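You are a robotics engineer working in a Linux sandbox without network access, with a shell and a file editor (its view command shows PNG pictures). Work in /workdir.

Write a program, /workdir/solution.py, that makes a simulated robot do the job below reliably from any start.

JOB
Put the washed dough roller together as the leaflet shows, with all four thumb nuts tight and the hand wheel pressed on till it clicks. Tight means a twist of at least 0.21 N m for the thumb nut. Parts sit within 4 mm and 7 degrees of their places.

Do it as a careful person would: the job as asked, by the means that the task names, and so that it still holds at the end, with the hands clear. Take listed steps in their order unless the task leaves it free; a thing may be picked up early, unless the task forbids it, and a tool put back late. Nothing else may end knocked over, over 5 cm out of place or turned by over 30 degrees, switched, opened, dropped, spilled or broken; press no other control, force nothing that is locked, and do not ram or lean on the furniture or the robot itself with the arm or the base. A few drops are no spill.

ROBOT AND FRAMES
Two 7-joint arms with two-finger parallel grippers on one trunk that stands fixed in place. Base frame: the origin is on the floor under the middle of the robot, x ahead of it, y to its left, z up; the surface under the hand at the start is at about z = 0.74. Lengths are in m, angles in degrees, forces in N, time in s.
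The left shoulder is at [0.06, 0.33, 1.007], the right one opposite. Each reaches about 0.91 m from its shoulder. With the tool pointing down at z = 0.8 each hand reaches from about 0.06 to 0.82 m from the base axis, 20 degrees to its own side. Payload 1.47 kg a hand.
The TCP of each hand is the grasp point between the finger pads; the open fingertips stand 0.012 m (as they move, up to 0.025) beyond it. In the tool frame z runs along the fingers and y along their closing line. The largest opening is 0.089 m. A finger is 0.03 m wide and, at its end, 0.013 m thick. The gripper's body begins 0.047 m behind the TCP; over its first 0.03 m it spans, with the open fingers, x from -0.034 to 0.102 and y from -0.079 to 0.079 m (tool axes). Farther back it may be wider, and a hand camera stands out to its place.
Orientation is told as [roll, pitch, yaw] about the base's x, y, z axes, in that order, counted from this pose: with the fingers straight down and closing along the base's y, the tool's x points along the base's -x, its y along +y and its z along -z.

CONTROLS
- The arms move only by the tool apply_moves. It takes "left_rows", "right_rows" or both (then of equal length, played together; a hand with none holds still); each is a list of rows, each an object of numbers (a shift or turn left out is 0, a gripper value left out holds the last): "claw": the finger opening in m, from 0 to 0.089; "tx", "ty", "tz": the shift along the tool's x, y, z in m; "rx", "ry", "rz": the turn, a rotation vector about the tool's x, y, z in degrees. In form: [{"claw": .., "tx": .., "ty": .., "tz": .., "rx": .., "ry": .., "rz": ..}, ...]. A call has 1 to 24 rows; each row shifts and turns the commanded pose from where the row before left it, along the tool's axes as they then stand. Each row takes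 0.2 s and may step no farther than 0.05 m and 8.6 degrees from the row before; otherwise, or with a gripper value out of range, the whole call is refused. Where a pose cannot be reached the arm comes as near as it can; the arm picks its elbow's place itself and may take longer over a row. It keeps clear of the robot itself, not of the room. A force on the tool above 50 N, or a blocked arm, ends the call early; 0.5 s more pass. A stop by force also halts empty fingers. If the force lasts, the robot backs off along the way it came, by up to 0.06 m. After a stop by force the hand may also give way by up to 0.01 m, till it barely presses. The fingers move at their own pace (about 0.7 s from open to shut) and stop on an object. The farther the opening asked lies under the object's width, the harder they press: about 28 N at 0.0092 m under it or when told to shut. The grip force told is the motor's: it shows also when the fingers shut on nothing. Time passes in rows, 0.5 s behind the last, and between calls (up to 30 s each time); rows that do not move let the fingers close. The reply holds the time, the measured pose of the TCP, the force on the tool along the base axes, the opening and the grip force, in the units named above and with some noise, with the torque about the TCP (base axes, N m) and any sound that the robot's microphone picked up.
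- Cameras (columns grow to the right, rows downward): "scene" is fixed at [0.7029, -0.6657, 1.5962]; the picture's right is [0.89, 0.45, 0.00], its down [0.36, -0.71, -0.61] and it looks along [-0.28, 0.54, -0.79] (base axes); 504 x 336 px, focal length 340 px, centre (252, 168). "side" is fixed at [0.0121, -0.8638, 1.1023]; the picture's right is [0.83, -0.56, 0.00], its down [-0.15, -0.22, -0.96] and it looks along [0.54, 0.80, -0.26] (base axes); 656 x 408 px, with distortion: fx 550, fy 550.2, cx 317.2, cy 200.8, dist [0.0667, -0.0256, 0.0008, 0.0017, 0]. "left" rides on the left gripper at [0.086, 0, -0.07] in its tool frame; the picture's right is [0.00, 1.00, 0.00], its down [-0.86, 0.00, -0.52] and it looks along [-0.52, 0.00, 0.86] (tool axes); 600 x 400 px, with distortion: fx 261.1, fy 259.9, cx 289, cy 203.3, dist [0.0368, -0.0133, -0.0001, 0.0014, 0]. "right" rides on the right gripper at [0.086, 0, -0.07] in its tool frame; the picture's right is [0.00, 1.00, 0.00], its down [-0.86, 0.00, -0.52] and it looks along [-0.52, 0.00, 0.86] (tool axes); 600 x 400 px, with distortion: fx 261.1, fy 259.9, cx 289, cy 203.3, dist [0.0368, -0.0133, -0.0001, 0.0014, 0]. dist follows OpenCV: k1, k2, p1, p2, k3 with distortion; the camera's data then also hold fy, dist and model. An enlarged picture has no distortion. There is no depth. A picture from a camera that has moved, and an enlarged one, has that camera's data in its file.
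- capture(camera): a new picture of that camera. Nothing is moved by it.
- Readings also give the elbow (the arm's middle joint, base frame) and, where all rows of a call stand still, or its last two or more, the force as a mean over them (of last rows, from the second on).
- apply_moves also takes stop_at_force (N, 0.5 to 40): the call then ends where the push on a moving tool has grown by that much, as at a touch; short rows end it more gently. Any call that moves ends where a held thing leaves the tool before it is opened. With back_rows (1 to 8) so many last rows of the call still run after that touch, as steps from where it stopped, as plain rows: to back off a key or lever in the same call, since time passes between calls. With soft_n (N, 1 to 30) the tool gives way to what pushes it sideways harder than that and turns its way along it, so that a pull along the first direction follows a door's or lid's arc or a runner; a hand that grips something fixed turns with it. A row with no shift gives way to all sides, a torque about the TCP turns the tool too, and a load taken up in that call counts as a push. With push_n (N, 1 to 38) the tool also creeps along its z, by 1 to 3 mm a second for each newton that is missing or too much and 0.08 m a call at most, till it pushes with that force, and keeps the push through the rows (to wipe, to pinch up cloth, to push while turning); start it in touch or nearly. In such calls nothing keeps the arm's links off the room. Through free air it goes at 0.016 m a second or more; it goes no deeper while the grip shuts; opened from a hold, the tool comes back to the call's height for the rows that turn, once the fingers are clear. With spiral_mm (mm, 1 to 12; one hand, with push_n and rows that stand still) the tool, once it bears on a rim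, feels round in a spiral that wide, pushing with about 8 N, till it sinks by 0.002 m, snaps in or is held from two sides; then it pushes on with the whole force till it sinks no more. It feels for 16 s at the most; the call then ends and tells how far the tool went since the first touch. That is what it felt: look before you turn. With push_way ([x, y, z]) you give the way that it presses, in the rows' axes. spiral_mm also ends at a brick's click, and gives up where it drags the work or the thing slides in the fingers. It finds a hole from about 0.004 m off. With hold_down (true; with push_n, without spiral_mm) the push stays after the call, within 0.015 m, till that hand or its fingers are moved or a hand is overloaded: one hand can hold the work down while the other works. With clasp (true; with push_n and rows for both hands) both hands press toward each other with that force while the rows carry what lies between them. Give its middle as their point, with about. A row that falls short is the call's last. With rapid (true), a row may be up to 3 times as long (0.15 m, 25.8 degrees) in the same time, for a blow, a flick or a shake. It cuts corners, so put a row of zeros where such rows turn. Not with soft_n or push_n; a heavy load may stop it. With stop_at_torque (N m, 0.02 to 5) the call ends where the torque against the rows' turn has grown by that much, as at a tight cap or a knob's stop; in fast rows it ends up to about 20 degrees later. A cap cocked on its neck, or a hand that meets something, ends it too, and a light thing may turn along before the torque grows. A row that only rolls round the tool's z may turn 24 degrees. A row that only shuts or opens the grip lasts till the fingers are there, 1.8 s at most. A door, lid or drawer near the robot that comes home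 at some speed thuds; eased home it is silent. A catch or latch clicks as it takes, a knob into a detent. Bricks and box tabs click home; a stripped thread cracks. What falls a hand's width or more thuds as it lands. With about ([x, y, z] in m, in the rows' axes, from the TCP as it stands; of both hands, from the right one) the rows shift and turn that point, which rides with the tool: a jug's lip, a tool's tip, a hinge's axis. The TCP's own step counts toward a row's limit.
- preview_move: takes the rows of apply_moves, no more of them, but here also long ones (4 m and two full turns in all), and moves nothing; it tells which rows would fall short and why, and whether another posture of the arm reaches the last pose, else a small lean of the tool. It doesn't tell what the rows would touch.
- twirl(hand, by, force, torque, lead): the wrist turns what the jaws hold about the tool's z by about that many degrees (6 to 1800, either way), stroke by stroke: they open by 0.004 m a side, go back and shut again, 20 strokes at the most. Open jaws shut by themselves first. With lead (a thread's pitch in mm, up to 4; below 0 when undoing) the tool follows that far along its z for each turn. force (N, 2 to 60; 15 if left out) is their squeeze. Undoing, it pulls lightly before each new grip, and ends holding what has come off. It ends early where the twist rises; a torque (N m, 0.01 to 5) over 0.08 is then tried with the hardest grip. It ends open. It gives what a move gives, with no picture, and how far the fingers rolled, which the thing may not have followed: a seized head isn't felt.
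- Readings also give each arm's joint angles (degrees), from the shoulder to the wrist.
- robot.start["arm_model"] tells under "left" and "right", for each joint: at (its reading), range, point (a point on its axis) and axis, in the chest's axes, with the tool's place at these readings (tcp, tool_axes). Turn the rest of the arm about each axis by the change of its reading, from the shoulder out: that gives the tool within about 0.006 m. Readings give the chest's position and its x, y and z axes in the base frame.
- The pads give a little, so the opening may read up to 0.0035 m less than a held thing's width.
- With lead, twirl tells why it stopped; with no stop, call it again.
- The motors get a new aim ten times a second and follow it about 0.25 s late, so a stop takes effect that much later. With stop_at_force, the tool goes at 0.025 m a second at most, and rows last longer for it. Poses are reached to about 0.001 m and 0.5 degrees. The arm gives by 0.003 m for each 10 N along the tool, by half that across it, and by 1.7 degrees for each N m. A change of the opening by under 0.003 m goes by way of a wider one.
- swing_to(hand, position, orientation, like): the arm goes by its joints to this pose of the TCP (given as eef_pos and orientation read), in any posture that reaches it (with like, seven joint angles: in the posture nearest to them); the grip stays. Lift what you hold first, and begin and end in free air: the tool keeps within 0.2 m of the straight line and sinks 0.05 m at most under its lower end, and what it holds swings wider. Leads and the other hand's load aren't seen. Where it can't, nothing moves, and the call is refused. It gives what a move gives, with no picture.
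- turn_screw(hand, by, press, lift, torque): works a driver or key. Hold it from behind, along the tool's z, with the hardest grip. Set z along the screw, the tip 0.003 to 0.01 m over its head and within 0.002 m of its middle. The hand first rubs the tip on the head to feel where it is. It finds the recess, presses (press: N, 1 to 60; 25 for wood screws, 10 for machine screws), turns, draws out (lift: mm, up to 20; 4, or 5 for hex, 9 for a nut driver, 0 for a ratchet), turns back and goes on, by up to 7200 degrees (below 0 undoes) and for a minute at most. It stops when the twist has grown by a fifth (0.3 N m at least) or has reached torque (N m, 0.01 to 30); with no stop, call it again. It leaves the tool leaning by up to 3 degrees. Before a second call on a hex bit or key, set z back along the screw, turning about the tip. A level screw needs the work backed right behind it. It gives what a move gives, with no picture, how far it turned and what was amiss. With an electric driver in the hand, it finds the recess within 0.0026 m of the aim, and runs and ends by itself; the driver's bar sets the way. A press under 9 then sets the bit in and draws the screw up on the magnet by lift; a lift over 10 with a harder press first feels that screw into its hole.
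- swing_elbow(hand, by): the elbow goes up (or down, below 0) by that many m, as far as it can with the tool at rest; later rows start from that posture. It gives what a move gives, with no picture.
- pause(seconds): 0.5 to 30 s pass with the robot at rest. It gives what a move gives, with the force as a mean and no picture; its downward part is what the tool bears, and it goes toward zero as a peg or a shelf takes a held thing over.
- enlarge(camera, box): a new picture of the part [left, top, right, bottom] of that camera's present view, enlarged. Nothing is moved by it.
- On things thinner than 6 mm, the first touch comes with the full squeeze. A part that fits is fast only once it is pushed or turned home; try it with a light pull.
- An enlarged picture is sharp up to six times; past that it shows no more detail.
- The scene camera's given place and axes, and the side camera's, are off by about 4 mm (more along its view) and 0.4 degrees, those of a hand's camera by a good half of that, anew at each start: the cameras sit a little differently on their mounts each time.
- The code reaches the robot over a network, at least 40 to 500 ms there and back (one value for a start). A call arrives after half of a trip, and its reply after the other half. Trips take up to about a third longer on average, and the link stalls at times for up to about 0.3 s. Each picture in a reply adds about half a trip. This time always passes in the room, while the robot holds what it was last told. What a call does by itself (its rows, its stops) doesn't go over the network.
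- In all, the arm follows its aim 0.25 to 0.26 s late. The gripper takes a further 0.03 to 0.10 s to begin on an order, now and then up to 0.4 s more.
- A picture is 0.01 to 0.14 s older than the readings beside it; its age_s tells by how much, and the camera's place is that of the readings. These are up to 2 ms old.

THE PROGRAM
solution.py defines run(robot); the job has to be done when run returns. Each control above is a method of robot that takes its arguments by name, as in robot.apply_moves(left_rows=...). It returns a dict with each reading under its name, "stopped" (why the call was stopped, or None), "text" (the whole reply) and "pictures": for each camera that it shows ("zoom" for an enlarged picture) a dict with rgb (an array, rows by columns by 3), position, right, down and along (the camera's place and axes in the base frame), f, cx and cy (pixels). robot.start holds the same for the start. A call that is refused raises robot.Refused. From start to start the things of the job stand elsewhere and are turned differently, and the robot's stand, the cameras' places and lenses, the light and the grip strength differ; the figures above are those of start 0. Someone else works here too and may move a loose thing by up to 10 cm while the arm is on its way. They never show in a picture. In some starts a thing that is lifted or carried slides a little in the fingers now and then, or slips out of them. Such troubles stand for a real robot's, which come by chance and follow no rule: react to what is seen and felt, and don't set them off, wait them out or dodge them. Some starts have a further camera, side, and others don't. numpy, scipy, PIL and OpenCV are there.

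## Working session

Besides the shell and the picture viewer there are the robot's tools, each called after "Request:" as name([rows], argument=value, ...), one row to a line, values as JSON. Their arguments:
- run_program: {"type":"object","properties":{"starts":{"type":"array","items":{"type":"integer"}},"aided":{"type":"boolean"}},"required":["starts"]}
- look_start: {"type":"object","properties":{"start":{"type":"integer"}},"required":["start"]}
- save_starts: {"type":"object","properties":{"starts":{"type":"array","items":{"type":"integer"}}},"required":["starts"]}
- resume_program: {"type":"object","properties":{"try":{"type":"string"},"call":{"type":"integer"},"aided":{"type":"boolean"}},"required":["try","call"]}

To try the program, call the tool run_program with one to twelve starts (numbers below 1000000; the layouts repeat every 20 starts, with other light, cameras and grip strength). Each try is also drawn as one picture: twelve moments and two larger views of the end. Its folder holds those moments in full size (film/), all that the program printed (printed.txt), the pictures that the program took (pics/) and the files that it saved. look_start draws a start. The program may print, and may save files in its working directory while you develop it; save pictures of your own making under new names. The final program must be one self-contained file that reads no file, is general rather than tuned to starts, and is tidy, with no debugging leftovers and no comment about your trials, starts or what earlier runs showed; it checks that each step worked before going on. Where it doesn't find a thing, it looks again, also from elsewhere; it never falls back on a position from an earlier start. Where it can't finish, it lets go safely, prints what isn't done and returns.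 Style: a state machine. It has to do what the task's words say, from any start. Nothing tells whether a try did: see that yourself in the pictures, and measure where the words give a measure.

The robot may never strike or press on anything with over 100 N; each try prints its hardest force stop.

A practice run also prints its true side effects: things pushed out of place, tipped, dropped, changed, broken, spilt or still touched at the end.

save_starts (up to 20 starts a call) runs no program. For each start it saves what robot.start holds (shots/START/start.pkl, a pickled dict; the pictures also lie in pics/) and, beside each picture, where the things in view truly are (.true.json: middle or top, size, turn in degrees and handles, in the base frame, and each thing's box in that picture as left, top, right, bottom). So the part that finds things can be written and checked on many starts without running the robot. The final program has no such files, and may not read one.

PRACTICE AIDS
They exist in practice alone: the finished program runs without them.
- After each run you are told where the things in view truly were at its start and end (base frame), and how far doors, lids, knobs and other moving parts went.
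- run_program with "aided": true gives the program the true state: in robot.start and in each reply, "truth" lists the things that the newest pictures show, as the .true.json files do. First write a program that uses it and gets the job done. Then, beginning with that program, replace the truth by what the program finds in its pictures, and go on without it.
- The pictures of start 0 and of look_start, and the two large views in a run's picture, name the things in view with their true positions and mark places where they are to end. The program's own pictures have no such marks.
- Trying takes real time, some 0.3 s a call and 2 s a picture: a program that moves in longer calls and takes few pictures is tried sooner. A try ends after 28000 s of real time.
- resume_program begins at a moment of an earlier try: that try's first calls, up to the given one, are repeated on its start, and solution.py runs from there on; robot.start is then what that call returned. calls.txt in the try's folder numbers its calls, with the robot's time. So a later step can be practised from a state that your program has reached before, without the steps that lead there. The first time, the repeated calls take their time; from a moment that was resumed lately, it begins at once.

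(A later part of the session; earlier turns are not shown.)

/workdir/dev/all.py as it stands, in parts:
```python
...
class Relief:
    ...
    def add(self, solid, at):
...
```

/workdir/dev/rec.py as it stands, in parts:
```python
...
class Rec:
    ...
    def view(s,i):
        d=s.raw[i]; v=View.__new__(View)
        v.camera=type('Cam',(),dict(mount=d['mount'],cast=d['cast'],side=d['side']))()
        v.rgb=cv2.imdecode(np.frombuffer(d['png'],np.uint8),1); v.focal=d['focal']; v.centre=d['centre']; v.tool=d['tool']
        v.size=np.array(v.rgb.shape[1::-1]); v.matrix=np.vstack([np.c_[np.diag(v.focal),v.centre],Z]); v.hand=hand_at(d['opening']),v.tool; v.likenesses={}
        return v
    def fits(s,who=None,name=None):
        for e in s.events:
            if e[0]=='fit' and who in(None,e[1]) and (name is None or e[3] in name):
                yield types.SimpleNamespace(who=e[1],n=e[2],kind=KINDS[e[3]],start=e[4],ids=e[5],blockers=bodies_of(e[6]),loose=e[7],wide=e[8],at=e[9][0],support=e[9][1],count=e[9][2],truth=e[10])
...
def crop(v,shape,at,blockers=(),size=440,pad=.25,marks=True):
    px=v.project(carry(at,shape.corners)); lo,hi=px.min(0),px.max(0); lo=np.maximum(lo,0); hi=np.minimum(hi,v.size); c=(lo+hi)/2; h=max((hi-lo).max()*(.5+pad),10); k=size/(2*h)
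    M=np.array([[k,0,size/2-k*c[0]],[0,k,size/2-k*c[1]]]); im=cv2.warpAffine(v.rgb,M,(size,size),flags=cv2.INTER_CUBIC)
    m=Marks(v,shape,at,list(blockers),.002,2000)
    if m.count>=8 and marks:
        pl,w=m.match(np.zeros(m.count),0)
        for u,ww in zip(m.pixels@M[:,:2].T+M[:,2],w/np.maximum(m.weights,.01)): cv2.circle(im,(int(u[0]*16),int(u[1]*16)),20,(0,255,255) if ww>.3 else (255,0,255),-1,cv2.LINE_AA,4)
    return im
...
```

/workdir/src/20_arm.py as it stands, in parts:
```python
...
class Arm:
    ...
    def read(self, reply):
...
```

```bash
cd /workdir && cat src/32_fit.py src/34_find.py
```

```text
# ------------------------------------------------------------------ fitting shapes to the edges in pictures

def sample(image, pixels):
    return cv2.remap(image, pixels, None, cv2.INTER_LINEAR, borderMode=cv2.BORDER_REPLICATE).astype(np.float32)


def in_sight(eye, points, blockers):
    """Which of the points no blocker, a (shape, pose), hides from the eye."""
    result = np.ones(len(points), bool)
    lengths = np.linalg.norm(points - eye, axis=1)
    ways = (points - eye) / lengths[:, None]
    for shape, at in blockers:
        middle = carry(at, shape.middle) - eye
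        along = np.clip(ways @ middle, 0, lengths)
        near = result & (middle @ middle - 2 * along * (ways @ middle) + along ** 2 < shape.half @ shape.half)
        if near.any():
            into = inverse(at)
            result[near] = shape.entry(carry(into, eye), carry(into, points[near])) > 1 - 0.0012 / lengths[near]
    return result


class Marks:
    """Points on the edges of a posed shape that a view shows, and the picture's edges found across each."""

    def __init__(self, view, shape, at, blockers, reach, most):
        eye = view.eye
        points, tangents, colours = shape.outline(carry(inverse(at), eye[:3, 3]))
        points, tangents = carry(at, points), tangents @ at[:3, :3].T
        seen = carry(inverse(eye), points)
        chosen = np.flatnonzero((seen[:, 2] > 0.02) & view.inside(view.pixels(seen), 6))
        chosen = chosen[::1 + len(chosen) // most]
        chosen = chosen[in_sight(eye[:3, 3], points[chosen], [view.hand, (shape, at), *blockers])]
        self.view, self.count = view, len(chosen)
        if self.count < 8:
            return
        points, seen = points[chosen], seen[chosen]
        self.pixels = view.pixels(seen)
        step = view.project(points + 1e-4 * tangents[chosen]) - self.pixels
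        self.scale = view.focal[0] / np.median(seen[:, 2])
        self.weights = np.minimum(np.linalg.norm(step, axis=1) * 1.5e4 / self.scale, 1)
        self.normals = unit(step) @ [[0, 1], [-1, 0]]
        pull = np.c_[self.normals, -(self.normals * seen[:, :2]).sum(1) / seen[:, 2]] * view.focal[0] / seen[:, 2:]
        self.mount_rates = -np.c_[pull, np.cross(seen, pull)]
        pull = pull @ eye[:3, :3].T
        self.rates = np.c_[pull, np.cross(points - at[:3, 3], pull)]
        self.noise = np.hypot(0.35, 0.00025 * self.scale)
        self.half = int(np.clip(reach * self.scale, 3, 90)) + 2
        self.read_across(colours[chosen])

    def read_across(self, colours):
        view, steps = self.view, np.arange(-self.half, self.half + 1)
        places = (self.pixels[:, None] + steps[:, None] * self.normals[:, None]).astype(np.float32)
        by_x, by_y = (sample(slope, places) for slope in view.slopes)
        x, y = self.normals.T[:, :, None, None].astype(np.float32) * SLOPE_UNIT
        across, along = (np.sqrt(np.einsum("ijk,ijk->ij", slope, slope))
                         for slope in (by_x * x + by_y * y, by_y * x - by_x * y))
        strength = np.maximum(across - 0.8 * along - 0.008, 0)
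        evidence = strength / (strength + 0.035)
        for colour in set(colours) - {HOLE, PLAIN}:
            rows = colours == colour
            tinted = ndimage.maximum_filter1d(sample(view.likeness(colour), places[rows]), 5) / 255
            evidence[rows] *= 0.3 + 0.7 * tinted
        before, here, after = across[:, :-2], across[:, 1:-1], across[:, 2:]
        self.peaks = evidence[:, 1:-1] * ((here >= before) & (here > after))
        bend = np.minimum(before - 2 * here + after, -1e-6)
        self.places = steps[1:-1] + np.clip(0.5 * (before - after) / bend, -1, 1)

    def match(self, expected, blur):
        """For each mark, the likeliest edge near where it is expected: its place, and how much it counts."""
        width = np.hypot(self.noise * 1.6, blur * self.scale)
        likely = self.peaks * np.exp(-0.5 * ((self.places - expected[:, None]) / width) ** 2)
        best = np.arange(self.count), likely.argmax(1)
        return self.places[best], likely[best] * self.weights

    def scores(self, twists, blur):
        """How well the edges would be met after each of the twists."""
        width = np.hypot(0.8, blur * self.scale)
        offsets = np.arange(-int(2.5 * width), int(2.5 * width) + 1)
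        rows = slice(None, None, 1 + self.count // 90)
        table = np.exp(ndimage.grey_dilation(np.log(self.peaks[rows] + 1e-4), structure=-0.5 * (offsets[None] / width) ** 2))
        table = (table - 0.7 * table.mean(1, keepdims=True)) * self.weights[rows, None]
        columns = (twists @ self.rates[rows].T + self.half - 0.5).astype(int).clip(0, table.shape[1] - 1)
        return table.take(columns + table.shape[1] * np.arange(len(table))).mean(1) * self.count


def marks_in(views, shape, at, blockers, reach, most=260):
    found = [Marks(view, shape, at, blockers, reach, most) for view in views]
    return [marks for marks in found if marks.count >= 8]


def freedom(shifts, degrees, axes=np.eye(3), lever=(0, 0, 0)):
    """How far a pose may be off along and about each of the axes, as a map from unit noise to twists.

    The lever leads from the point that it turns about to its origin.
    """
    result = np.kron(np.eye(2), axes) * np.r_[np.ones(3) * shifts, np.radians(np.ones(3) * degrees)]
    result[:3] += np.cross(result[3:].T, lever).T
    return result


@dataclass
class Fit:
    """A pose, the share of the shape's edges that the pictures show there, and how many were looked for.

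    `weakest` is that share among the edges that face the way in which the fit is least borne out.
    """
    at: np.ndarray
    support: float = 0.0
    count: int = 0
    weakest: float = 0.0

    def merit(self):
        return (self.support + self.weakest) / 2


def search(shape, start, views, blockers, loose, most=260, draws=1200):
    """A rough fit: the pose, within the freedom, that meets the most edges."""
    at_middle = loose[:3] + np.cross(loose[3:].T, start[:3, :3] @ shape.middle).T
    reach = np.linalg.norm(at_middle, 2) + np.linalg.norm(loose[3:], 2) * np.linalg.norm(shape.half) * 0.6
    marks = marks_in(views, shape, start, blockers, 1.6 * reach, most)
    if not marks:
        return Fit(start)
    chance, best = np.random.default_rng(0), np.zeros((1, 6))
    for share, count in ((1.0, draws), (0.35, draws // 20), (0.15, draws // 20)):
        twists = np.repeat(best, count, axis=0)
        twists = np.vstack([best, twists + share * chance.uniform(-1.3, 1.3, twists.shape) @ loose.T])
        scores = sum(each.scores(twists, 0.17 * reach * share ** 0.5) for each in marks)
        best = twists[np.argsort(-scores)[:8]]
    count = sum(each.count for each in marks)
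    return Fit(nudge(start, best[0]), scores.max() / count, count)


def fit(shape, start, views, blockers, loose, wide=True):
    """Fits a shape to the views, from a start that is off by about the freedom `loose` at most."""
    at = search(shape, start, views, blockers, loose).at if wide else start
    for blurs in ((0.0012, 0.001, 0.0008, 0.0006), (0.0005, 0.0003, 0.0)):
        marks = marks_in(views, shape, at, blockers, 0.003)
        if not marks:
            return Fit(start)
        gone, change = np.linalg.pinv(loose) @ twist_between(start, at), np.zeros(6)
        for blur in blurs:
            normal, pulls = np.eye(6), -gone
            for each in marks:
                rates = each.rates @ loose
                places, weights = each.match(rates @ change, blur)
                weighted = rates.T * weights / (2 * each.noise ** 2)
                normal, pulls = normal + weighted @ rates, pulls + weighted @ places
            change = np.linalg.solve(normal, pulls)
        at = nudge(at, loose @ change)
    met = np.concatenate([each.match(each.rates @ loose @ change, 0)[1] for each in marks])
    weights, ways = np.concatenate([each.weights for each in marks]), unit(np.vstack([each.rates[:, :3] for each in marks]))
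    found, sought = (ways.T * each @ ways + each.mean() * np.eye(3) for each in (met, weights))
    return Fit(at, met.sum() / weights.sum(), len(met), np.linalg.eigvals(np.linalg.solve(sought, found)).real.min())


def best_of(fits):
    return max(fits, key=lambda found: found.support)


def steady_or_shifted(shape, start, views, blockers, narrow, wide):
    """The fit within the narrow freedom, unless the views clearly show the shape elsewhere within the wide one."""
    steady, shifted = fit(shape, start, views, blockers, narrow, wide=False), fit(shape, start, views, blockers, wide)
    return shifted if shifted.support > 1.2 * steady.support + 0.03 else steady


def either_way_up(shape, found, views, blockers):
    """The fit, or the same with the shape turned over about its main solid, whichever accounts for more edges."""
    pivot = shape.solids[0].middle
    start = found.at @ pose(pivot) @ OVERTURNED @ pose(-pivot)
    other = fit(shape, start, views, blockers, freedom(0.0015, 6, lever=-start[:3, :3] @ pivot))
    return max(found, other, key=lambda each: (each.support - 0.15) * each.count)


def calibrate(things, freedoms, views, rounds):
    """Adjusts the camera mounts together with the poses of the things.

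    Each round has a reach, within which every view first finds the things by itself, and a blur for their edges.
    """
    cameras = list(dict.fromkeys(view.camera for view in views))
    mount_loose = freedom(0.003, 0.3)
    size = 6 * (len(cameras) + len(things))
    for reach, blur in rounds:
        normal, pulls = np.eye(size), np.zeros(size)
        for k, camera in enumerate(cameras):
            gone = twist_between(np.eye(4), inverse(CAMERA_MOUNT) @ camera.mount)
            pulls[6 * k:6 * k + 6] = -np.linalg.solve(mount_loose, gone)
        for (k, thing), view in itertools.product(enumerate(things), views):
            shape, blockers = thing.kind.shape, [other.body for other in things if other is not thing]
            index = np.add.outer([6 * cameras.index(view.camera), 6 * (len(cameras) + k)], range(6)).ravel()
            seen = fit(shape, thing.at, [view], blockers, freedom(reach, 1)) if reach else Fit(thing.at, 1)
            for marks in marks_in([view], shape, seen.at, blockers, 0.001 + 2.5 * blur):
                rates = np.c_[marks.mount_rates @ mount_loose, marks.rates @ freedoms[k]]
                places, weights = marks.match(np.zeros(marks.count), blur)
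                weighted = rates.T * weights * min(seen.support / 0.55, 1) ** 8 / (2 * marks.noise ** 2)
                normal[np.ix_(index, index)] += weighted @ rates
                pulls[index] += weighted @ (places + marks.rates @ twist_between(thing.at, seen.at))
        changes = np.linalg.solve(normal, pulls).reshape(-1, 6)
        for camera, change in zip(cameras, changes):
            camera.mount = camera.mount @ nudge(np.eye(4), mount_loose @ change)
        for thing, loose, change in zip(things, freedoms, changes[len(cameras):]):
            thing.at = nudge(thing.at, loose @ change)


# ------------------------------------------------------------------ finding things in a set of views

class Chart:
    """A grid over a stretch of the table, onto which the views are laid at a chosen height."""

    def __init__(self, views, low, high, cell, known=()):
        self.views, self.low, self.cell = views, np.array(low), cell
        self.size = tuple(((np.array(high) - low) / cell).astype(int).tolist())
        self.masks = [255 * view.free.astype(np.uint8) for view in views]
        self.hide(known)

    def hide(self, bodies):
        """Leaves out the pixels that these (shape, pose) take up."""
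        for (view, mask), (shape, at) in itertools.product(zip(self.views, self.masks), bodies):
            mask[view.covered(shape.solids, at, 1)] = 0

    def places(self, cells):
        return self.low + np.asarray(cells) * self.cell

    def blend(self, height, image_of, then=np.float32):
        """The mean over the views of image_of(view), laid onto the grid; and the weight behind it."""
        total, weight = 0, 1e-3
        x, y = np.meshgrid(*(np.float32(self.low[k] + np.arange(self.size[k]) * self.cell) for k in (0, 1)))
        plane = np.array([[self.cell, 0, self.low[0]], [0, self.cell, self.low[1]], [0, 0, height]])
        flags = cv2.INTER_LINEAR | cv2.WARP_INVERSE_MAP
        for view, mask in zip(self.views, self.masks):
            eye = view.eye
            warp = view.matrix @ eye[:3, :3].T @ (plane - np.outer(eye[:3, 3], Z))
            over_x, over_y, over_z = eye[:3, 3].tolist()
            slant = cv2.magnitude(x - over_x, y - over_y) / max(over_z - float(height), 0.01)
            share = cv2.warpPerspective(mask, warp, self.size, flags=flags) * ramp(slant, 1.5, 0.4) / 255
            laid = cv2.warpPerspective(image_of(view), warp, self.size, flags=flags, borderMode=cv2.BORDER_REPLICATE)
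            total, weight = total + np.atleast_3d(then(laid)) * share[..., None], weight + share
        return (total / np.maximum(weight, 0.25)[..., None]).squeeze(), weight

    def colour(self, colour, height):
        return self.blend(height, lambda view: view.likeness(colour))[0] / 255

    def edges(self, height):
        """The edges at that height, as the cosine and sine of twice their direction, times their strength."""
        def directions(shade):
            by_x, by_y = (cv2.Scharr(shade, -1, dx, 1 - dx, scale=1 / 32) for dx in (1, 0))
            xx, xy, yy = (cv2.transform(product, np.ones((1, 3))) for product in (by_x ** 2, by_x * by_y, by_y ** 2))
            return np.dstack([yy - xx, -2 * xy]) / (xx + yy + 0.06 ** 2)[..., None]
        return cv2.GaussianBlur(self.blend(height, View.shade, directions)[0], (0, 0), 0.8)

    def peaks(self, scores, spacing, count, least):
        tops = np.argwhere((scores == ndimage.maximum_filter(scores, int(2 * spacing / self.cell) + 1)) & (scores > least))
        return tops[np.argsort(-scores[tuple(tops.T)])[:count]]

    def patches(self, mask, close, least_width):
        """The outlines of the mask's patches, with small gaps closed and narrow pieces left out."""
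        for operation, size in ((cv2.MORPH_CLOSE, close), (cv2.MORPH_OPEN, least_width)):
            disc = cv2.getStructuringElement(cv2.MORPH_ELLIPSE, (int(size / self.cell) | 1,) * 2)
            mask = cv2.morphologyEx(mask.astype(np.uint8), operation, disc)
        outlines = cv2.findContours(mask, cv2.RETR_EXTERNAL, cv2.CHAIN_APPROX_SIMPLE)[0]
        return [outline for outline in outlines if cv2.contourArea(outline) * self.cell ** 2 > least_width ** 2 / 2]


def filtered(image, kernel):
    return cv2.filter2D(image, -1, kernel.astype(np.float32), borderType=cv2.BORDER_CONSTANT)


def standing(shape, turned, ground):
    """The pose, over the origin, in which the shape rests on the ground."""
    return moved(turned, (ground - carry(turned, shape.corners)[:, 2].min()) * Z)


def outline_guesses(chart, shape, resting, yaws, count):
    """Poses where the shape's outline from above meets edges and has the right colour inside."""
    colour = shape.solids[0].colour
    points, tangents, _ = shape.outline(carry(inverse(resting), carry(resting, shape.middle) + Z))
    points, tangents = carry(resting, points), tangents @ resting[:3, :3].T
    level = np.abs(tangents[:, 2]) < 0.7
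    heights = points[level, 2]
    height = heights[np.argmax((np.abs(heights - heights[:, None]) < 0.003).sum(1))]
    chosen = level & (np.abs(points[:, 2] - height) < 0.008)
    points, angles = points[chosen], 2 * np.arctan2(tangents[chosen, 1], tangents[chosen, 0])
    faces = [carry(resting, solid.corners) for solid in shape.solids if solid.colour == colour]
    faces = [face for face in faces if face[:, 2].max() > height - 0.008]
    edges, tint = chart.edges(height), chart.colour(colour, height)
    half = int(np.linalg.norm(points[:, :2], axis=1).max() / chart.cell) + 2
    top, best = np.zeros_like(tint), np.zeros_like(tint)
    for yaw in yaws:
        kernels, spin = np.zeros((3, 2 * half + 1, 2 * half + 1), np.float32), turn(Z, yaw)
        column, row = (carry(spin, points)[:, :2] / chart.cell + half).round().astype(int).T
        for kernel, wave in zip(kernels, (np.cos, np.sin)):
            np.add.at(kernel, (row, column), wave(angles + 2 * np.radians(yaw)) / len(points))
        for face in faces:
            corners = (carry(spin, face)[:, :2] / chart.cell + half).round().astype(np.int32)
            cv2.fillConvexPoly(kernels[2], cv2.convexHull(corners), 1)
        met = filtered(edges[..., 0], kernels[0]) + filtered(edges[..., 1], kernels[1])
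        scores = met * filtered(tint, kernels[2] / kernels[2].sum())
        best[scores > top], top = yaw, np.maximum(scores, top)
    return [shift(*chart.places((column, row))) @ turn(Z, best[row, column]) @ resting
            for row, column in chart.peaks(top, 0.02, count, 0.07)]


def leaning_guesses(chart, kind, relief, count):
    """Poses in any of the part's leanings, and at any height, where its edges and its colour show above the relief."""
    shape, rise, levels, bins = kind.shape, 0.006, 26, 12
    reach = np.linalg.norm(shape.half)
    pad, (columns, rows), angles = int(reach / chart.cell) + 2, chart.size, np.arange(bins) * 2 * np.pi / bins
    floor = relief.under(chart.places(np.dstack(np.mgrid[:rows, :columns][::-1])), 0.003)
    volume = np.zeros((bins + 1, levels + int(2 * reach / rise) + 2, rows + 2 * pad, columns + 2 * pad), np.uint8)
    for level in range(volume.shape[1]):
        height = TABLE + level * rise
        met = cv2.dilate(np.float32(chart.edges(height) @ (np.cos(angles), np.sin(angles))), np.ones((2, 2)))
        layer = np.dstack([ramp(met, 0, 0.5), chart.colour(shape.solids[0].colour, height)])
        volume[:, level, pad:-pad, pad:-pad] = 100 * layer.transpose(2, 0, 1) * (floor < height)
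    inner = np.vstack([(solid.middle + solid.corners[::1 + len(solid.corners) // 5]) / 2
                       for solid in shape.solids if solid.colour == shape.solids[0].colour])

    def mean(points, channels):
        cells = np.c_[(points - TABLE * Z) / (chart.cell, chart.cell, rise), channels][::1 + len(points) // 30]
        total = np.zeros((levels, rows, columns), np.uint16)
        for x, y, z, channel in cells.round().astype(int):
            total += volume[channel, z:z + levels, pad + y:pad + y + rows, pad + x:pad + x + columns]
        return total * np.float32(0.01 / max(len(cells), 1))

    top, best, starts = np.zeros((rows, columns)), np.zeros((rows, columns, 2), int), []
    for turned in kind.leanings:
        at = standing(shape, turned @ pose(-shape.middle), TABLE)
        points, tangents, _ = shape.outline(carry(inverse(at), (0, 0, TABLE + 1)))
        points, tangents = carry(at, points), tangents @ at[:3, :3].T
        level = (np.abs(tangents[:, 2]) < 0.75) & (points[:, 2] > TABLE + 0.004)
        directions = (np.arctan2(tangents[:, 1], tangents[:, 0]) * bins / np.pi).round().astype(int) % bins
        lengthwise = np.cos(angles[directions] - angles[np.bincount(directions[level], minlength=1).argmax()]) > 0
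        sides, ends = (mean(points[group], directions[group]) for group in (level & lengthwise, level & ~lengthwise))
        scores = sides * (sides if kind.rolls else ends) * mean(carry(at, inner), np.full(len(inner), bins)) * level.sum() ** 0.2
        better = scores.max(0) > top
        top[better], best[better, 0], best[better, 1] = scores[:, better].max(0), len(starts), scores[:, better].argmax(0)
        starts.append(at)
    return [shift(*chart.places((column, row)), best[row, column, 1] * rise) @ starts[best[row, column, 0]]
            for row, column in chart.peaks(top, 0.006, count, 0.02)]


def take_on(kind, guess, views, blockers):
    """Fits a large part, starting from a rough guess; a promising fit is followed up."""
    fits = [Fit(guess)]
    for degrees in (6, 3):
        at = fits[-1].at
        loose = freedom(0.005, (0 if kind.rolls else degrees, degrees, degrees), at[:3, :3], -at[:3, :3] @ kind.shape.middle)
        fits.append(fit(kind.shape, at, views, blockers, loose))
        if fits[-1].support < 0.15:
            break
    return max(fits, key=Fit.merit)


def patch_guesses(chart, colour, radius, heights, count):
    """The middles of patches of the colour that are about that large and stand alone, each with its score."""
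    half = int(2 * radius / chart.cell)
    distance = np.hypot(*np.mgrid[-half:half + 1, -half:half + 1]) * chart.cell / radius
    inner, outer = (part / part.sum() for part in (distance < 0.8, (distance > 1.4) & (distance < 1.9)))
    scores = []
    for height in heights:
        tint = chart.colour(colour, height)
        around = filtered(tint, outer)
        scores.append(filtered(tint, inner) - around - np.sqrt(np.abs(filtered(tint ** 2, outer) - around ** 2)))
    best, top = np.argmax(scores, 0), np.max(scores, 0)
    return [(np.r_[chart.places((column, row)), heights[best[row, column]]], top[row, column])
            for row, column in chart.peaks(top, 1.2 * radius, count, 0.12)]


def triangulated(views):
    """The places of the features that are seen in two of the views."""
    sift = cv2.SIFT_create(contrastThreshold=0.03)
    features = []
    for view in views:
        keys, looks = sift.detectAndCompute(cv2.cvtColor(view.rgb, cv2.COLOR_RGB2GRAY), view.free.astype(np.uint8))
        if len(keys) > 1:
            features.append((view.eye[:3, 3], view.rays([key.pt for key in keys]), looks))
    points = [np.zeros((0, 3))]
    for (eye, rays, looks), (other_eye, other_rays, other_looks) in itertools.combinations(features, 2):
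        pairs = np.array([(best.queryIdx, best.trainIdx) for best, second in cv2.BFMatcher().knnMatch(looks, other_looks, 2)
                          if best.distance < 0.75 * second.distance], int).reshape(-1, 2)
        first, second = rays[pairs[:, 0]], other_rays[pairs[:, 1]]
        normal = np.cross(first, second)
        sine = np.linalg.norm(normal, axis=1) + 1e-9
        depth = (np.cross(other_eye - eye, second) * normal).sum(1) / sine ** 2
        meet = (sine > 0.15) & (np.abs(normal @ (other_eye - eye)) < 0.002 * sine) & (depth > 0.1)
        points.append((eye + first * depth[:, None])[meet])
    return np.vstack(points)


def find_leaflet(views):
    """A wedge that holds the leaning leaflet, in a list; the list is empty if no such sheet shows."""
    points = triangulated(views)
    points = points[(points[:, 2] > TABLE + 0.015) & (points[:, 2] < TABLE + 0.4)]
    if len(points) < 60:
        return []
    first, second, third = points[np.random.default_rng(0).integers(len(points), size=(3, 500))]
    normals = unit(np.cross(second - first, third - first))
    on = np.abs(points @ normals.T - (normals * first).sum(1)) < 0.004
    on &= (np.abs(normals[:, 2]) < 0.9) & (np.linalg.norm(normals, axis=1) > 0.5)
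    points = points[on[:, on.sum(0).argmax()]]
    if len(points) < 60:
        return []
    middle = points.mean(0)
    normal = np.linalg.svd(points - middle, full_matrices=False)[2][2]
    across = unit(np.cross(Z, normal))
    up = np.cross(normal, across)
    sides = np.percentile((points - middle) @ across, (2, 98)) + span(0.04)
    face = [middle + side * across + (height - middle[2]) * up / up[2]
            for side in sides for height in (TABLE, np.percentile(points[:, 2], 99) + 0.06)]
    return [Solid(face + [(x + 0.02, y, TABLE) for x, y, _ in face])]
```

```bash
cd /workdir && cat dev/off.py; cat src/11_parts.py; cat src/30_camera.py
```

```text
"""offline helpers: load a survey, draw overlays"""
import pickle,time,glob,sys,types,os,json
open('/workdir/dev/all.py','w').write(''.join(open(f).read() for f in sorted(glob.glob('/workdir/src/[0-9]*.py'))))
exec(compile(open('/workdir/dev/all.py').read(),'/workdir/dev/all.py','exec'))
from PIL import Image
np.set_printoptions(suppress=True,precision=2,linewidth=170)
KINDS={k.name:k for k in (BASE,FRAME,STEEL_ROLLER,WOODEN_ROLLER,GAP_BLOCK,TOP_BLOCK,FEED_TABLE,BAR,NUT,WHEEL)}; KINDS['roller base']=BASE
def load(path):
    d=pickle.load(open(path,'rb'))
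    rb=types.SimpleNamespace(start=d['start'])
    arms={h:Arm(rb,h) for h in ('left','right')}; views=[]; truth={}
    for h,p,rd,tr in d['views']:
        arms[h].read(rd); views.append(View(arms[h].camera,p))
        for t in tr or []: truth[(t['name'],tuple(t['centre']))]=t
    for t in d['start'].get('truth',[]): truth[(t['name'],tuple(t['centre']))]=t
    return arms,views,list(truth.values())
def true_pose(t):
    k=KINDS[t['name']]; c=np.array(t['centre']); yaw=t['yaw']
    if k in(STEEL_ROLLER,WOODEN_ROLLER,WHEEL): yaw=-90+((yaw+90)%180-90)
    T=turn(Z,yaw); return k,moved(T,c-T[:3,:3]@k.shape.middle)
def overlay(v,items,scale=1):
    im=cv2.resize(v.rgb,None,fx=scale,fy=scale,interpolation=cv2.INTER_CUBIC)
    for sh,T in items:
        m=Marks(v,sh,T,[o for o in items if o[1] is not T],.002,2000)
        if m.count>=8:
            pl,w=m.match(np.zeros(m.count),0)
            for u,ww in zip((m.pixels+.5)*scale-.5,w/np.maximum(m.weights,.01)): cv2.circle(im,(int(u[0]*16),int(u[1]*16)),14,(0,255,255) if ww>.3 else (255,0,255),-1,cv2.LINE_AA,4)
    return im
def sheet(ims,cols,path='/workdir/dev/v.png'):
    h=max(i.shape[0] for i in ims); w=max(i.shape[1] for i in ims)
    out=np.zeros((h*-(-len(ims)//cols),w*cols,3),np.uint8)
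    for k,i in enumerate(ims): out[k//cols*h:k//cols*h+i.shape[0],k%cols*w:k%cols*w+i.shape[1]]=i
    Image.fromarray(out).save(path)
def relief_image(r,s=4): return cv2.applyColorMap((np.sqrt(r.heights[::s,::s]/3000).clip(0,1)*255).astype(np.uint8),cv2.COLORMAP_TURBO)[...,::-1].copy()
SURVEY_FILES=sorted(glob.glob('/workdir/runs/009*/survey.pkl'))


# ------------------------------------------------------------------ the hand

CAMERA_MOUNT = shift(0.0858, 0, -0.07) @ turn(Y, -31.1) @ turn(Z, 90)
WIDEST = 0.089


def fingertip(opening):
    """How far the fingertips stand beyond the TCP: they swing on an arc."""
    return np.sqrt(0.055 ** 2 - (opening / 2 - 0.009) ** 2) - 0.030


@functools.lru_cache(maxsize=None)
def hand_shape(opening_mm):
    """The hand in the tool frame: two fingers, their two links, the housing, then the rest up to the wrist."""
    pad, tip = opening_mm / 2000, fingertip(opening_mm / 1000)
    solids = [box(span(0.015), (j * pad, j * (pad + 0.013)), (tip - 0.042, tip)) for j in SIGNS]
    link = [(pad, tip - 0.042), (pad + 0.016, tip - 0.042), (pad + 0.032, tip - 0.060),
            (pad + 0.026, tip - 0.070), (0.3 * pad + 0.012, -0.050)]
    solids += [Solid([(x, j * y, z) for x in span(0.014) for y, z in link]) for j in SIGNS]
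    housing = [(i * x, j * 0.052, z) for i in SIGNS for j in SIGNS for x, z in ((0.026, -0.047), (0.039, -0.155))]
    camera = carry(CAMERA_MOUNT, list(itertools.product(span(0.014), span(0.014), (-0.026, 0.002))))
    strut = [(x, y, z + dz) for x, z in ((0.035, -0.125), (0.085, -0.092)) for y in span(0.006) for dz in span(0.006)]
    solids += [Solid(housing), box(span(0.008), span(0.087), (-0.095, -0.045)),
               box((-0.058, -0.030), span(0.018), (-0.123, -0.083)), Solid(camera), Solid(strut),
               lathed(Z, [(-0.155, 0.048), (-0.19, 0.048), (-0.21, 0.075), (-0.31, 0.075)])]
    return Shape(solids)


def hand_at(opening):
    return hand_shape(round(1000 * opening))


@functools.lru_cache(maxsize=64)
def hand_skin(*hands):
    """Points on the fingers, and points on the rest, of a hand that goes through these openings."""
    fingers = [solid.skin(0.004) for hand in hands for solid in hand.solids[:2]]
    rest = [solid.skin(0.007) for hand in hands for solid in hand.solids[2:4]]
    rest += [solid.skin(0.007) for solid in hands[0].solids[4:-1]] + [hands[0].solids[-1].skin(0.016)]
    return np.vstack(fingers), np.vstack(rest)


# ------------------------------------------------------------------ the parts
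# When a part is fitted, its x runs along the rollers, toward the hand wheel, and its z is up.

TABLE, BOARD_TOP = 0.740, 0.749
PLATE_TOP = 0.012
FRAME_X, ROD_Y, ROD_TOP = 0.085, 0.036, 0.162
PEG_X, PEG_Y, PEG_SHOULDER, PEG_TOP = 0.050, 0.054, 0.064, 0.074
FRAME_HEIGHT, SLOT_FLOOR, SLOT_HALF = 0.1226, 0.032, 0.009


def base_shape():
    solids = [box(span(0.110), span(0.070), (0, PLATE_TOP), RED)]
    for i, j in itertools.product(SIGNS, SIGNS):
        rod, peg = (i * FRAME_X, j * ROD_Y, 0), (i * PEG_X, j * PEG_Y, 0)
        solids += [lathed(Z, [(PLATE_TOP, 0.004), (ROD_TOP - 0.005, 0.004), (ROD_TOP, 0.002)], through=rod),
                   lathed(Z, [(PLATE_TOP, 0.007), (PEG_SHOULDER, 0.007)], through=peg),
                   lathed(Z, [(PEG_SHOULDER, 0.0035), (PEG_TOP - 0.003, 0.0035), (PEG_TOP, 0.002)], through=peg)]
    return Shape(solids, spacing=0.004)


def frame_shape():
    cheek = [(SLOT_HALF, SLOT_FLOOR), (0.048, SLOT_FLOOR), (0.048, FRAME_HEIGHT),
             (SLOT_HALF + 0.004, FRAME_HEIGHT), (SLOT_HALF, FRAME_HEIGHT - 0.004)]
    solids = [box(span(0.010), span(0.048), (0, SLOT_FLOOR))]
    solids += [Solid([(x, j * y, z) for x in span(0.010) for y, z in cheek]) for j in SIGNS]
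    return Shape(solids, [(Z, (0, j * ROD_Y, FRAME_HEIGHT), 0.005) for j in SIGNS], spacing=0.003)


# On the board, a frame stands over two pegs.
FRAME_PEGS = Shape([lathed(Z, [(0, 0.0045), (0.013, 0.0045)], through=(0, j * ROD_Y, 0)) for j in SIGNS])


def roller_shape(colour, with_stub):
    solids = [lathed(X, [(-0.068, 0.020), (0.068, 0.020)], colour)]
    solids += [lathed(X, [(i * 0.068, 0.008), (i * 0.097, 0.008)]) for i in SIGNS]
    if with_stub:
        solids.append(lathed(X, [(0.097, 0.006), (0.114, 0.006), (0.1175, 0.0035)]))
    return Shape(solids, spacing=0.003)


def block_shape(height, colour):
    half = height / 2
    core = [(x, j * y, k * z) for x in span(0.011) for j in SIGNS for k in SIGNS
            for y, z in ((0.008, half - 0.0035), (0.0055, half))]
    flange = [(0.0136, half - 0.0033), (0.0128, half - 0.0033), (0.011, half - 0.0063)]
    flanges = [[(i * x, y, k * z) for x, z in flange for y in span(0.014) for k in SIGNS] for i in SIGNS]
    return Shape([Solid(corners, colour) for corners in (core, *flanges)], spacing=0.0015)


def feed_table_shape():
    solids = [box(span(0.066), span(0.029), (0, 0.009), GREEN)]
    solids += [box((i * 0.060, i * 0.066), span(0.029), (0.009, 0.0255), GREEN) for i in SIGNS]
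    return Shape(solids, [(Z, (i * PEG_X, 0, 0.009), 0.0045) for i in SIGNS], spacing=0.003)


def bar_shape():
    return Shape([box(span(0.010), span(0.048), span(0.005))],
                 [(k * Z, (0, j * ROD_Y, k * 0.005), 0.005) for j in SIGNS for k in SIGNS])


def nut_shape():
    return Shape([lathed(Z, [(0.005, 0.0147), (0.015, 0.0147)], BLACK), lathed(Z, [(0, 0.009), (0.005, 0.009)], BLACK)],
                 [(Z, (0, 0, 0.015), 0.0045), (-Z, (0, 0, 0), 0.0045)])


def wheel_shape():
    return Shape([lathed(X, [(-0.0062, 0.026), (0.007, 0.026)], BLACK),
                  lathed(X, [(-0.0183, 0.011), (-0.0062, 0.011)], BLACK),
                  lathed(X, [(0.007, 0.0055), (0.031, 0.0055), (0.033, 0.004)], RED, through=(0, 0, 0.017))])


ROUGH = 6.0


@dataclass(eq=False)
class Grip:
    """The tool's pose on a part, the width between the pads, and how little this grip is liked.

    A grip that costs ROUGH or more serves to move the part on the table, but not to fit it.
    """
    at: np.ndarray
    width: float
    cost: float = 0.0

    @functools.lru_cache(maxsize=8192)
    def fouls(self, shape, opening, slant):
        """Whether the hand, opened that far, would meet the part itself; it comes in at a slant to its fingers."""
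        points = carry(inverse(self.at), shape.skin)
        points = np.vstack([points + away * turn(Y, slant)[:3, 2] for away in (0, 0.01, 0.025)])
        return any(solid.gap(points).min() < 0.001 for solid in hand_at(opening).solids[:6])


def pinch(middle, across, width, depths, tilts, cost=0.0, down=-Z):
    """Grips that close along `across`, tilted from `down`, with the fingertips some depth past `middle`."""
    grips = []
    for (rank, depth), tilt, side in itertools.product(enumerate(depths), tilts, SIGNS):
        along = rotation(across * np.radians(tilt)) @ down
        axes = np.array([np.cross(side * across, along), side * across, along]).T
        at = pose(np.array(middle) + (depth - fingertip(width)) * along, axes)
        grips.append(Grip(at, width, cost + 0.6 * rank + min(abs(tilt), 60) / 40))
    return grips


@dataclass(eq=False)
class Kind:
    """A kind of part: the turns that leave it the same, the ways it can lie (the usual one first), its grips.

    Small parts are found as a patch of their colour, of radius `patch`; the others by their outline.
    """
    name: str
    shape: Shape
    symmetries: list
    rests: list
    grips: list
    patch: float = 0.0

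    def core(self):
        """The middle of what has the part's main colour."""
        solids = self.shape.solids
        return Shape([solid for solid in solids if solid.colour == solids[0].colour]).middle

    def bulk(self):
        """The room that the part may take up while it is not known which way it faces."""
        middle, half = self.core, self.shape.half
        radius = np.linalg.norm((self.shape.corners - middle)[:, :2], axis=1).max() + 0.002
        return Shape([lathed(Z, [(-half[2], radius), (half[2] + 0.003, radius)], through=middle)])

    def spare_grips(self):
        """Grips for a tight spot: on any edge of the faces that the usual grips hold, and from any side."""
        points, grips = self.shape.points, []
        faces = {(np.abs(grip.at[:3, 1]).argmax(), grip.width): grip.at[:3, 3] for grip in self.grips}
        for (axis, width), between in faces.items():
            across, spots = np.eye(3)[axis], []
            for point in points[np.abs(points[:, axis] - between[axis] - width / 2) < 0.0008] - across * width / 2:
                copies = np.array([carry(same, point) for same in self.symmetries])
                if all(np.linalg.norm(copies - spot, axis=1).min() > 0.3 * self.shape.half.max() for spot in spots):
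                    spots.append(point)
            for spot, aside in itertools.product(spots, (0, -0.008, 0.008, -0.011, 0.011)):
                depth = 0.007 if abs(aside) < 0.01 else 0.004
                cost = 30 * np.linalg.norm(spot - self.core) + 60 * abs(aside) + (0 if self.rolls else ROUGH)
                grips += [Grip(grip.at @ shift(aside), width, cost)
                          for grip in pinch(spot, across, width, (depth,), range(0, 360, 15), down=np.roll(across, 1))]
        return grips

    @property
    def rolls(self):
        return self.grips is ROLLER_GRIPS

    def unlike(self, batches, degrees):
        """The batches of orientations, without those that look within so many degrees like an earlier one."""
        alike = [UPRIGHT] if self is WHEEL else self.symmetries
        kept, taken = [[] for _ in batches], np.zeros((1, 16))
        for own, batch in zip(kept, batches):
            for turned in batch:
                if (taken @ turned.ravel()).max() < 2 + 2 * np.cos(np.radians(degrees)):
                    own.append(turned)
                    taken = np.vstack([taken, *((turned @ same).ravel() for same in alike)])
        return kept

    def orientations(self):
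        """Two batches of orientations to start a fit from: those of rest, then all others."""
        anyhow = [pose(axes=axes) for axes in Rotation.random(2500, random_state=0).as_matrix()]
        return self.unlike([products(turns(Z, 30), self.rests), anyhow], 26)

    def leanings(self):
        """The orientations in which the part can lean on something, with one of its axes about level."""
        tilted = products(turns(Y, 10), [UPRIGHT, ON_SIDE]) + turns(X, 10)
        return self.unlike([products(turns(Z, 9), tilted)], 7)[0]


SLIGHT, STEEP = (0, -10, 10, -20, 20), (0, -10, 10, -20, 20, -30, 30, -45, 45, -60, 60)
ASLANT = (-30, 30, -45, 45, -60, 60)
UPRIGHT, ON_SIDE, ON_END, OVERTURNED = np.eye(4), turn(X, 90), turn(Y, -90), turn(X, 180)
HALF_TURNS = turns(Z, 180)
FLIPS = products(HALF_TURNS, turns(X, 180))
ROLLER_GRIPS = [grip for x in (0, -0.012, 0.012, -0.024, 0.024)
                for grip in pinch((x, 0, 0), Y, 0.040, (0.014, 0.009), SLIGHT, cost=abs(x) * 50)]


def block_kind(name, height, colour):
    """A bearing block; the costlier grips serve to take it up where it lies on its side or end."""
    grips = pinch(0 * Z, X, 0.028, (0.004, 0.001, -0.002), STEEP) + pinch(0 * Z, Y, 0.028, (0.003, 0.0), STEEP, 1.0)
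    for across, width, down in ((X, 0.028, Y), (Y, 0.028, X), (Z, height, X), (Z, height, Y)):
        grips += pinch(0 * Z, across, width, (0.003,), (0, 15), 1.5, down)
    return Kind(name, block_shape(height, colour), FLIPS, [UPRIGHT, ON_SIDE, ON_END], grips, 0.014)


BASE = Kind("base", base_shape(), HALF_TURNS, [UPRIGHT], [])
FRAME = Kind("side frame", frame_shape(), HALF_TURNS, [UPRIGHT, ON_END, ON_SIDE],
             pinch((0, 0.025, 0.095), X, 0.020, (0.010, 0.002), STEEP)
             + pinch((0, 0.0285, 0.085), Y, 0.039, (0.001, -0.003), ASLANT, ROUGH))
STEEL_ROLLER = Kind("steel roller", roller_shape(PLAIN, True), turns(X, 15), [UPRIGHT], ROLLER_GRIPS)
WOODEN_ROLLER = Kind("wooden roller", roller_shape(ORANGE, False), products(HALF_TURNS, turns(X, 15)), [UPRIGHT],
                     ROLLER_GRIPS)
GAP_BLOCK = block_kind("gap block", 0.032, YELLOW)
TOP_BLOCK = block_kind("top block", 0.026, BLUE)
FEED_TABLE = Kind("feed table", feed_table_shape(), HALF_TURNS, [UPRIGHT, ON_SIDE, OVERTURNED, ON_END],
                  [grip for y in (-0.014, 0.014, -0.019, 0.019)
                   for grip in pinch((0.063, y, 0.018), X, 0.006, (0.005, 0.002), STEEP, cost=abs(y) * 50)]
                  + pinch((0, 0, 0.0045), Y, 0.058, (0.002,), SLIGHT, cost=1.5)
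                  + pinch((0.051, 0, 0.0128), Y, 0.058, (0.0,), (45, 135), ROUGH))
BAR = Kind("top bar", bar_shape(), FLIPS, [UPRIGHT, ON_END, ON_SIDE],
           pinch((0, 0, 0), X, 0.020, (0.003, 0.001), STEEP) + pinch((0, 0.025, 0.005), X, 0.020, (-0.004,), (-45,), ROUGH)
           + pinch((0.003, 0.025, 0), Z, 0.010, (0.0,), (45,), ROUGH, -X))
NUT = Kind("thumb nut", nut_shape(), turns(Z, 15), [UPRIGHT, OVERTURNED, ON_SIDE],
           pinch((0, 0, 0.010), Y, 0.030, (0.0065, 0.0045), (0,))
           + pinch((0, 0, 0.010), Y, 0.030, (0.0035, 0.0005), (10, 20, 30, 45), cost=1.0)
           + pinch((-0.0021, 0, 0.0126), Y, 0.030, (0,), (45,), ROUGH)
           + pinch((-0.0045, 0, 0.0155), Y, 0.030, (0,), (60,), ROUGH)
           + pinch((-0.0054, 0, 0.0002), Y, 0.030, (0,), (120,), ROUGH)
           + pinch((0, 0, 0.0075), Z, 0.015, (0.005,), (0,), ROUGH, X), 0.015)
WHEEL = Kind("hand wheel", wheel_shape(), turns(X, 15), [UPRIGHT, ON_END],
             pinch((0.009, 0, 0), Y, 0.052, (0.011, 0.008), STEEP) + pinch((0.003, 0, 0), Y, 0.052, (0.007,), STEEP), 0.022)


@dataclass(eq=False)
class Step:
    """A part's seat on the base, and the way out of it.

    Coming in along that way, the part first meets something at `entry` and slides on easily up to `short`.
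    """
    kind: Kind
    seat: np.ndarray
    entry: float
    short: float = 0.0
    out: tuple = (0, 0, 1)


THREAD_LENGTH, THREAD_PITCH = 0.0075, 0.00125
LEAFLET = [
    *(Step(FRAME, shift(i * FRAME_X, 0, 0.014), 0.148) for i in SIGNS),
    Step(STEEL_ROLLER, shift(0, 0, 0.054), 0.091),
    *(Step(GAP_BLOCK, shift(i * FRAME_X, 0, 0.078), 0.075) for i in SIGNS),
    *(Step(FEED_TABLE, shift(0, j * PEG_Y, PEG_SHOULDER + 0.0005), 0.0095) for j in SIGNS),
    Step(WOODEN_ROLLER, shift(0, 0, 0.1015), 0.043),
    *(Step(TOP_BLOCK, shift(i * FRAME_X, 0, 0.1226), 0.0275) for i in SIGNS),
    *(Step(BAR, shift(i * FRAME_X, 0, 0.142), 0.025) for i in SIGNS),
    *(Step(NUT, shift(i * FRAME_X, j * ROD_Y, 0.147), 0.015, THREAD_LENGTH) for i in SIGNS for j in SIGNS),
    Step(WHEEL, shift(0.118, 0, 0.054), 0.0185, 0.005, (1, 0, 0)),
]


# ------------------------------------------------------------------ cameras

# For each colour: the angle of (log red / green, log blue / green), its tolerance,
# and the strengths at which the colour sets in and is full.
HUES = {RED: (1, 20, 0.16, 0.32), GREEN: (-147, 22, 0.2, 0.36), YELLOW: (-80, 11, 0.34, 0.50),
        BLUE: (126, 18, 0.2, 0.34), ORANGE: (-53, 12, 0.28, 0.40), WOOD: (-58, 18, 0.11, 0.19)}
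SLOPE_UNIT = 1 / 8192


def ramp(values, low, high):
    return np.clip((values - low) / (high - low), 0, 1)


def chroma_of(shade):
    return shade[..., [0, 2]] - shade[..., 1:2]


class Camera:
    """A hand camera, with its colour cast and the mount that calibration finds for it."""

    def __init__(self, arm):
        self.arm, self.mount, self.offsets = arm, CAMERA_MOUNT, []
        picture = arm.robot.start["pictures"][arm.side]
        shade = cv2.blur(np.log(picture["rgb"].astype(np.float32) + 10), (5, 5))[::4, ::4]
        chromas = chroma_of(shade[shade.min(2) > np.log(70)])
        self.cast = np.zeros(2, np.float32)
        for radius in (0.3, 0.25, 0.2, 0.15, 0.12, 0.1):
            near = np.linalg.norm(chromas - self.cast, axis=1) < radius
            self.cast = np.median(chromas[near], axis=0) if near.any() else self.cast
        self.first = View(self, picture)

    def take(self, around=None):
        """A new view; enlarged if there are points (base frame) that it should be filled with."""
        robot, side = self.arm.robot, self.arm.side
        if around is not None:
            pixels = self.first.pixels(carry(inverse(self.arm.now @ self.mount), around))
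            limit = self.first.size
            half = np.clip(np.ptp(pixels, axis=0) / limit, 0.25, 1).max() * limit / 2
            middle = np.clip((pixels.min(0) + pixels.max(0)) / 2, half, limit - half)
            if half[0] < 0.4 * limit[0]:
                frame = [int(value) for value in np.r_[middle - half, middle + half]]
                return View(self, robot.enlarge(camera=side, box=frame)["pictures"]["zoom"])
        return View(self, robot.capture(camera=side)["pictures"][side])


class View:
    """One picture without distortion, and where it was taken from."""

    def __init__(self, camera, picture):
        self.camera = camera
        self.focal = np.array([picture["f"], picture.get("fy") or picture["f"]])
        self.centre = np.array([picture["cx"], picture["cy"]]) + (-0.25, -0.5)
        self.rgb = picture["rgb"]
        self.size = np.array(self.rgb.shape[1::-1])
        self.matrix = np.vstack([np.c_[np.diag(self.focal), self.centre], Z])
        if picture.get("dist") is not None:
            sources, _ = cv2.initUndistortRectifyMap(self.matrix, np.array(picture["dist"], float), None, self.matrix,
                                                     self.size.tolist(), cv2.CV_32FC2)
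            self.rgb = cv2.remap(self.rgb, sources, None, cv2.INTER_CUBIC, borderMode=cv2.BORDER_REPLICATE)
        left, _, right = np.linalg.svd(np.array([picture["right"], picture["down"], picture["along"]]).T)
        given = pose(picture["position"], left @ right) @ inverse(CAMERA_MOUNT)
        camera.offsets.append(twist_between(given, camera.arm.now))
        self.tool = nudge(given, np.median(camera.offsets, axis=0))
        self.hand = hand_at(camera.arm.width), self.tool
        self.likenesses = {}

    @property
    def eye(self):
        return self.tool @ self.camera.mount

    def pixels(self, seen):
        return seen[..., :2] / np.maximum(seen[..., 2:], 0.005) * self.focal + self.centre

    def project(self, points):
        return self.pixels(carry(inverse(self.eye), points))

    def rays(self, pixels):
        ahead = (np.reshape(pixels, (-1, 2)) - self.centre) / self.focal
        return unit(np.c_[ahead, np.ones(len(ahead))] @ self.eye[:3, :3].T)

    def inside(self, pixels, border=0):
        return ((pixels >= border) & (pixels <= self.size - 1 - border)).all(-1)

    def covered(self, solids, at, margin):
        """The pixels that the posed solids take up."""
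        mask, into = np.zeros(self.size[::-1], np.uint8), inverse(self.eye) @ at
        for solid in solids:
            seen = carry(into, solid.corners)
            if seen[:, 2].max() > 0.02:
                cv2.fillConvexPoly(mask, cv2.convexHull(self.pixels(seen).astype(np.int32)), 1)
        return cv2.dilate(mask, np.ones((2 * margin + 1,) * 2, np.uint8)) > 0

    def free(self):
        """Where the picture is not taken up by the hand."""
        return ~self.covered(self.hand[0].solids[:5], self.tool, 3)

    def shade(self):
        return cv2.GaussianBlur(np.log(self.rgb.astype(np.float32) + 20), (0, 0), 0.6)

    def slopes(self):
        shade = self.shade()
        return [cv2.Scharr(shade, -1, dx, 1 - dx, scale=1 / 32 / SLOPE_UNIT).astype(np.int16) for dx in (1, 0)]

    def likeness(self, colour):
        """How much each pixel looks like the colour, from 0 to 255."""
        if colour not in self.likenesses:
            smooth = cv2.GaussianBlur(self.rgb.astype(np.float32), (0, 0), 0.7)
            red, green, blue = cv2.split(np.log(smooth + 10))
            strength, angle = cv2.cartToPolar(red - green - self.camera.cast[0], blue - green - self.camera.cast[1],
                                              angleInDegrees=True)
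            light = functools.reduce(np.maximum, cv2.split(smooth))
            light /= np.percentile(light[::4, ::4][self.free[::4, ::4]], 75)
            if colour in HUES:
                hue, tolerance, faint, full = HUES[colour]
                result = ramp(np.abs(wrapped(angle - hue)), 1.5 * tolerance, 0.7 * tolerance) * ramp(strength, faint, full)
                result *= ramp(light, 0.4, 0.6) if colour == WOOD else 1
            elif colour == BLACK:
                result = ramp(light, 0.85, 0.40) * ramp(strength, 0.36, 0.22)
            else:
                result = ramp(light, 0.25, 0.45) * ramp(strength, 0.20, 0.11)
            self.likenesses[colour] = (255 * result).astype(np.uint8)
        return self.likenesses[colour]


def looking_at(point, yaw, distance, tilt=0.0, ahead=15.0, aside=0.0):
    """The tool pose whose camera has the point so many degrees ahead of and aside from its axis.

    At tilt 0 the tool is upright; a positive tilt makes the camera look more level.
    """
    eye = upright_tool(0 * Z, yaw) @ turn(Y, -tilt) @ CAMERA_MOUNT
    way = (eye @ turn(X, ahead) @ turn(Y, aside))[:3, 2]
    return pose(point - distance * way, eye[:3, :3]) @ inverse(CAMERA_MOUNT)
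```

```bash
cd /workdir && cat > dev/t_c1.py <<'E'
exec(open('/workdir/dev/rec.py').read())
ims=[]
for run in ['029_start229','029_start230','029_start231']:
    r=Rec(run); seen=set()
    for f in r.fits('check',['top bar']):
        if tuple(f.ids) in seen: continue
        seen.add(tuple(f.ids))
        for i in f.ids: ims.append(crop(r.view(i),f.kind.shape,f.at,f.blockers,size=400))
rows=[np.hstack(ims[k:k+4]) for k in range(0,len(ims),4)]
cv2.imwrite('/workdir/dev/v.png',cv2.cvtColor(np.vstack(rows),cv2.COLOR_RGB2BGR))
E
python3 dev/t_c1.py
```

```text
(no output)
```

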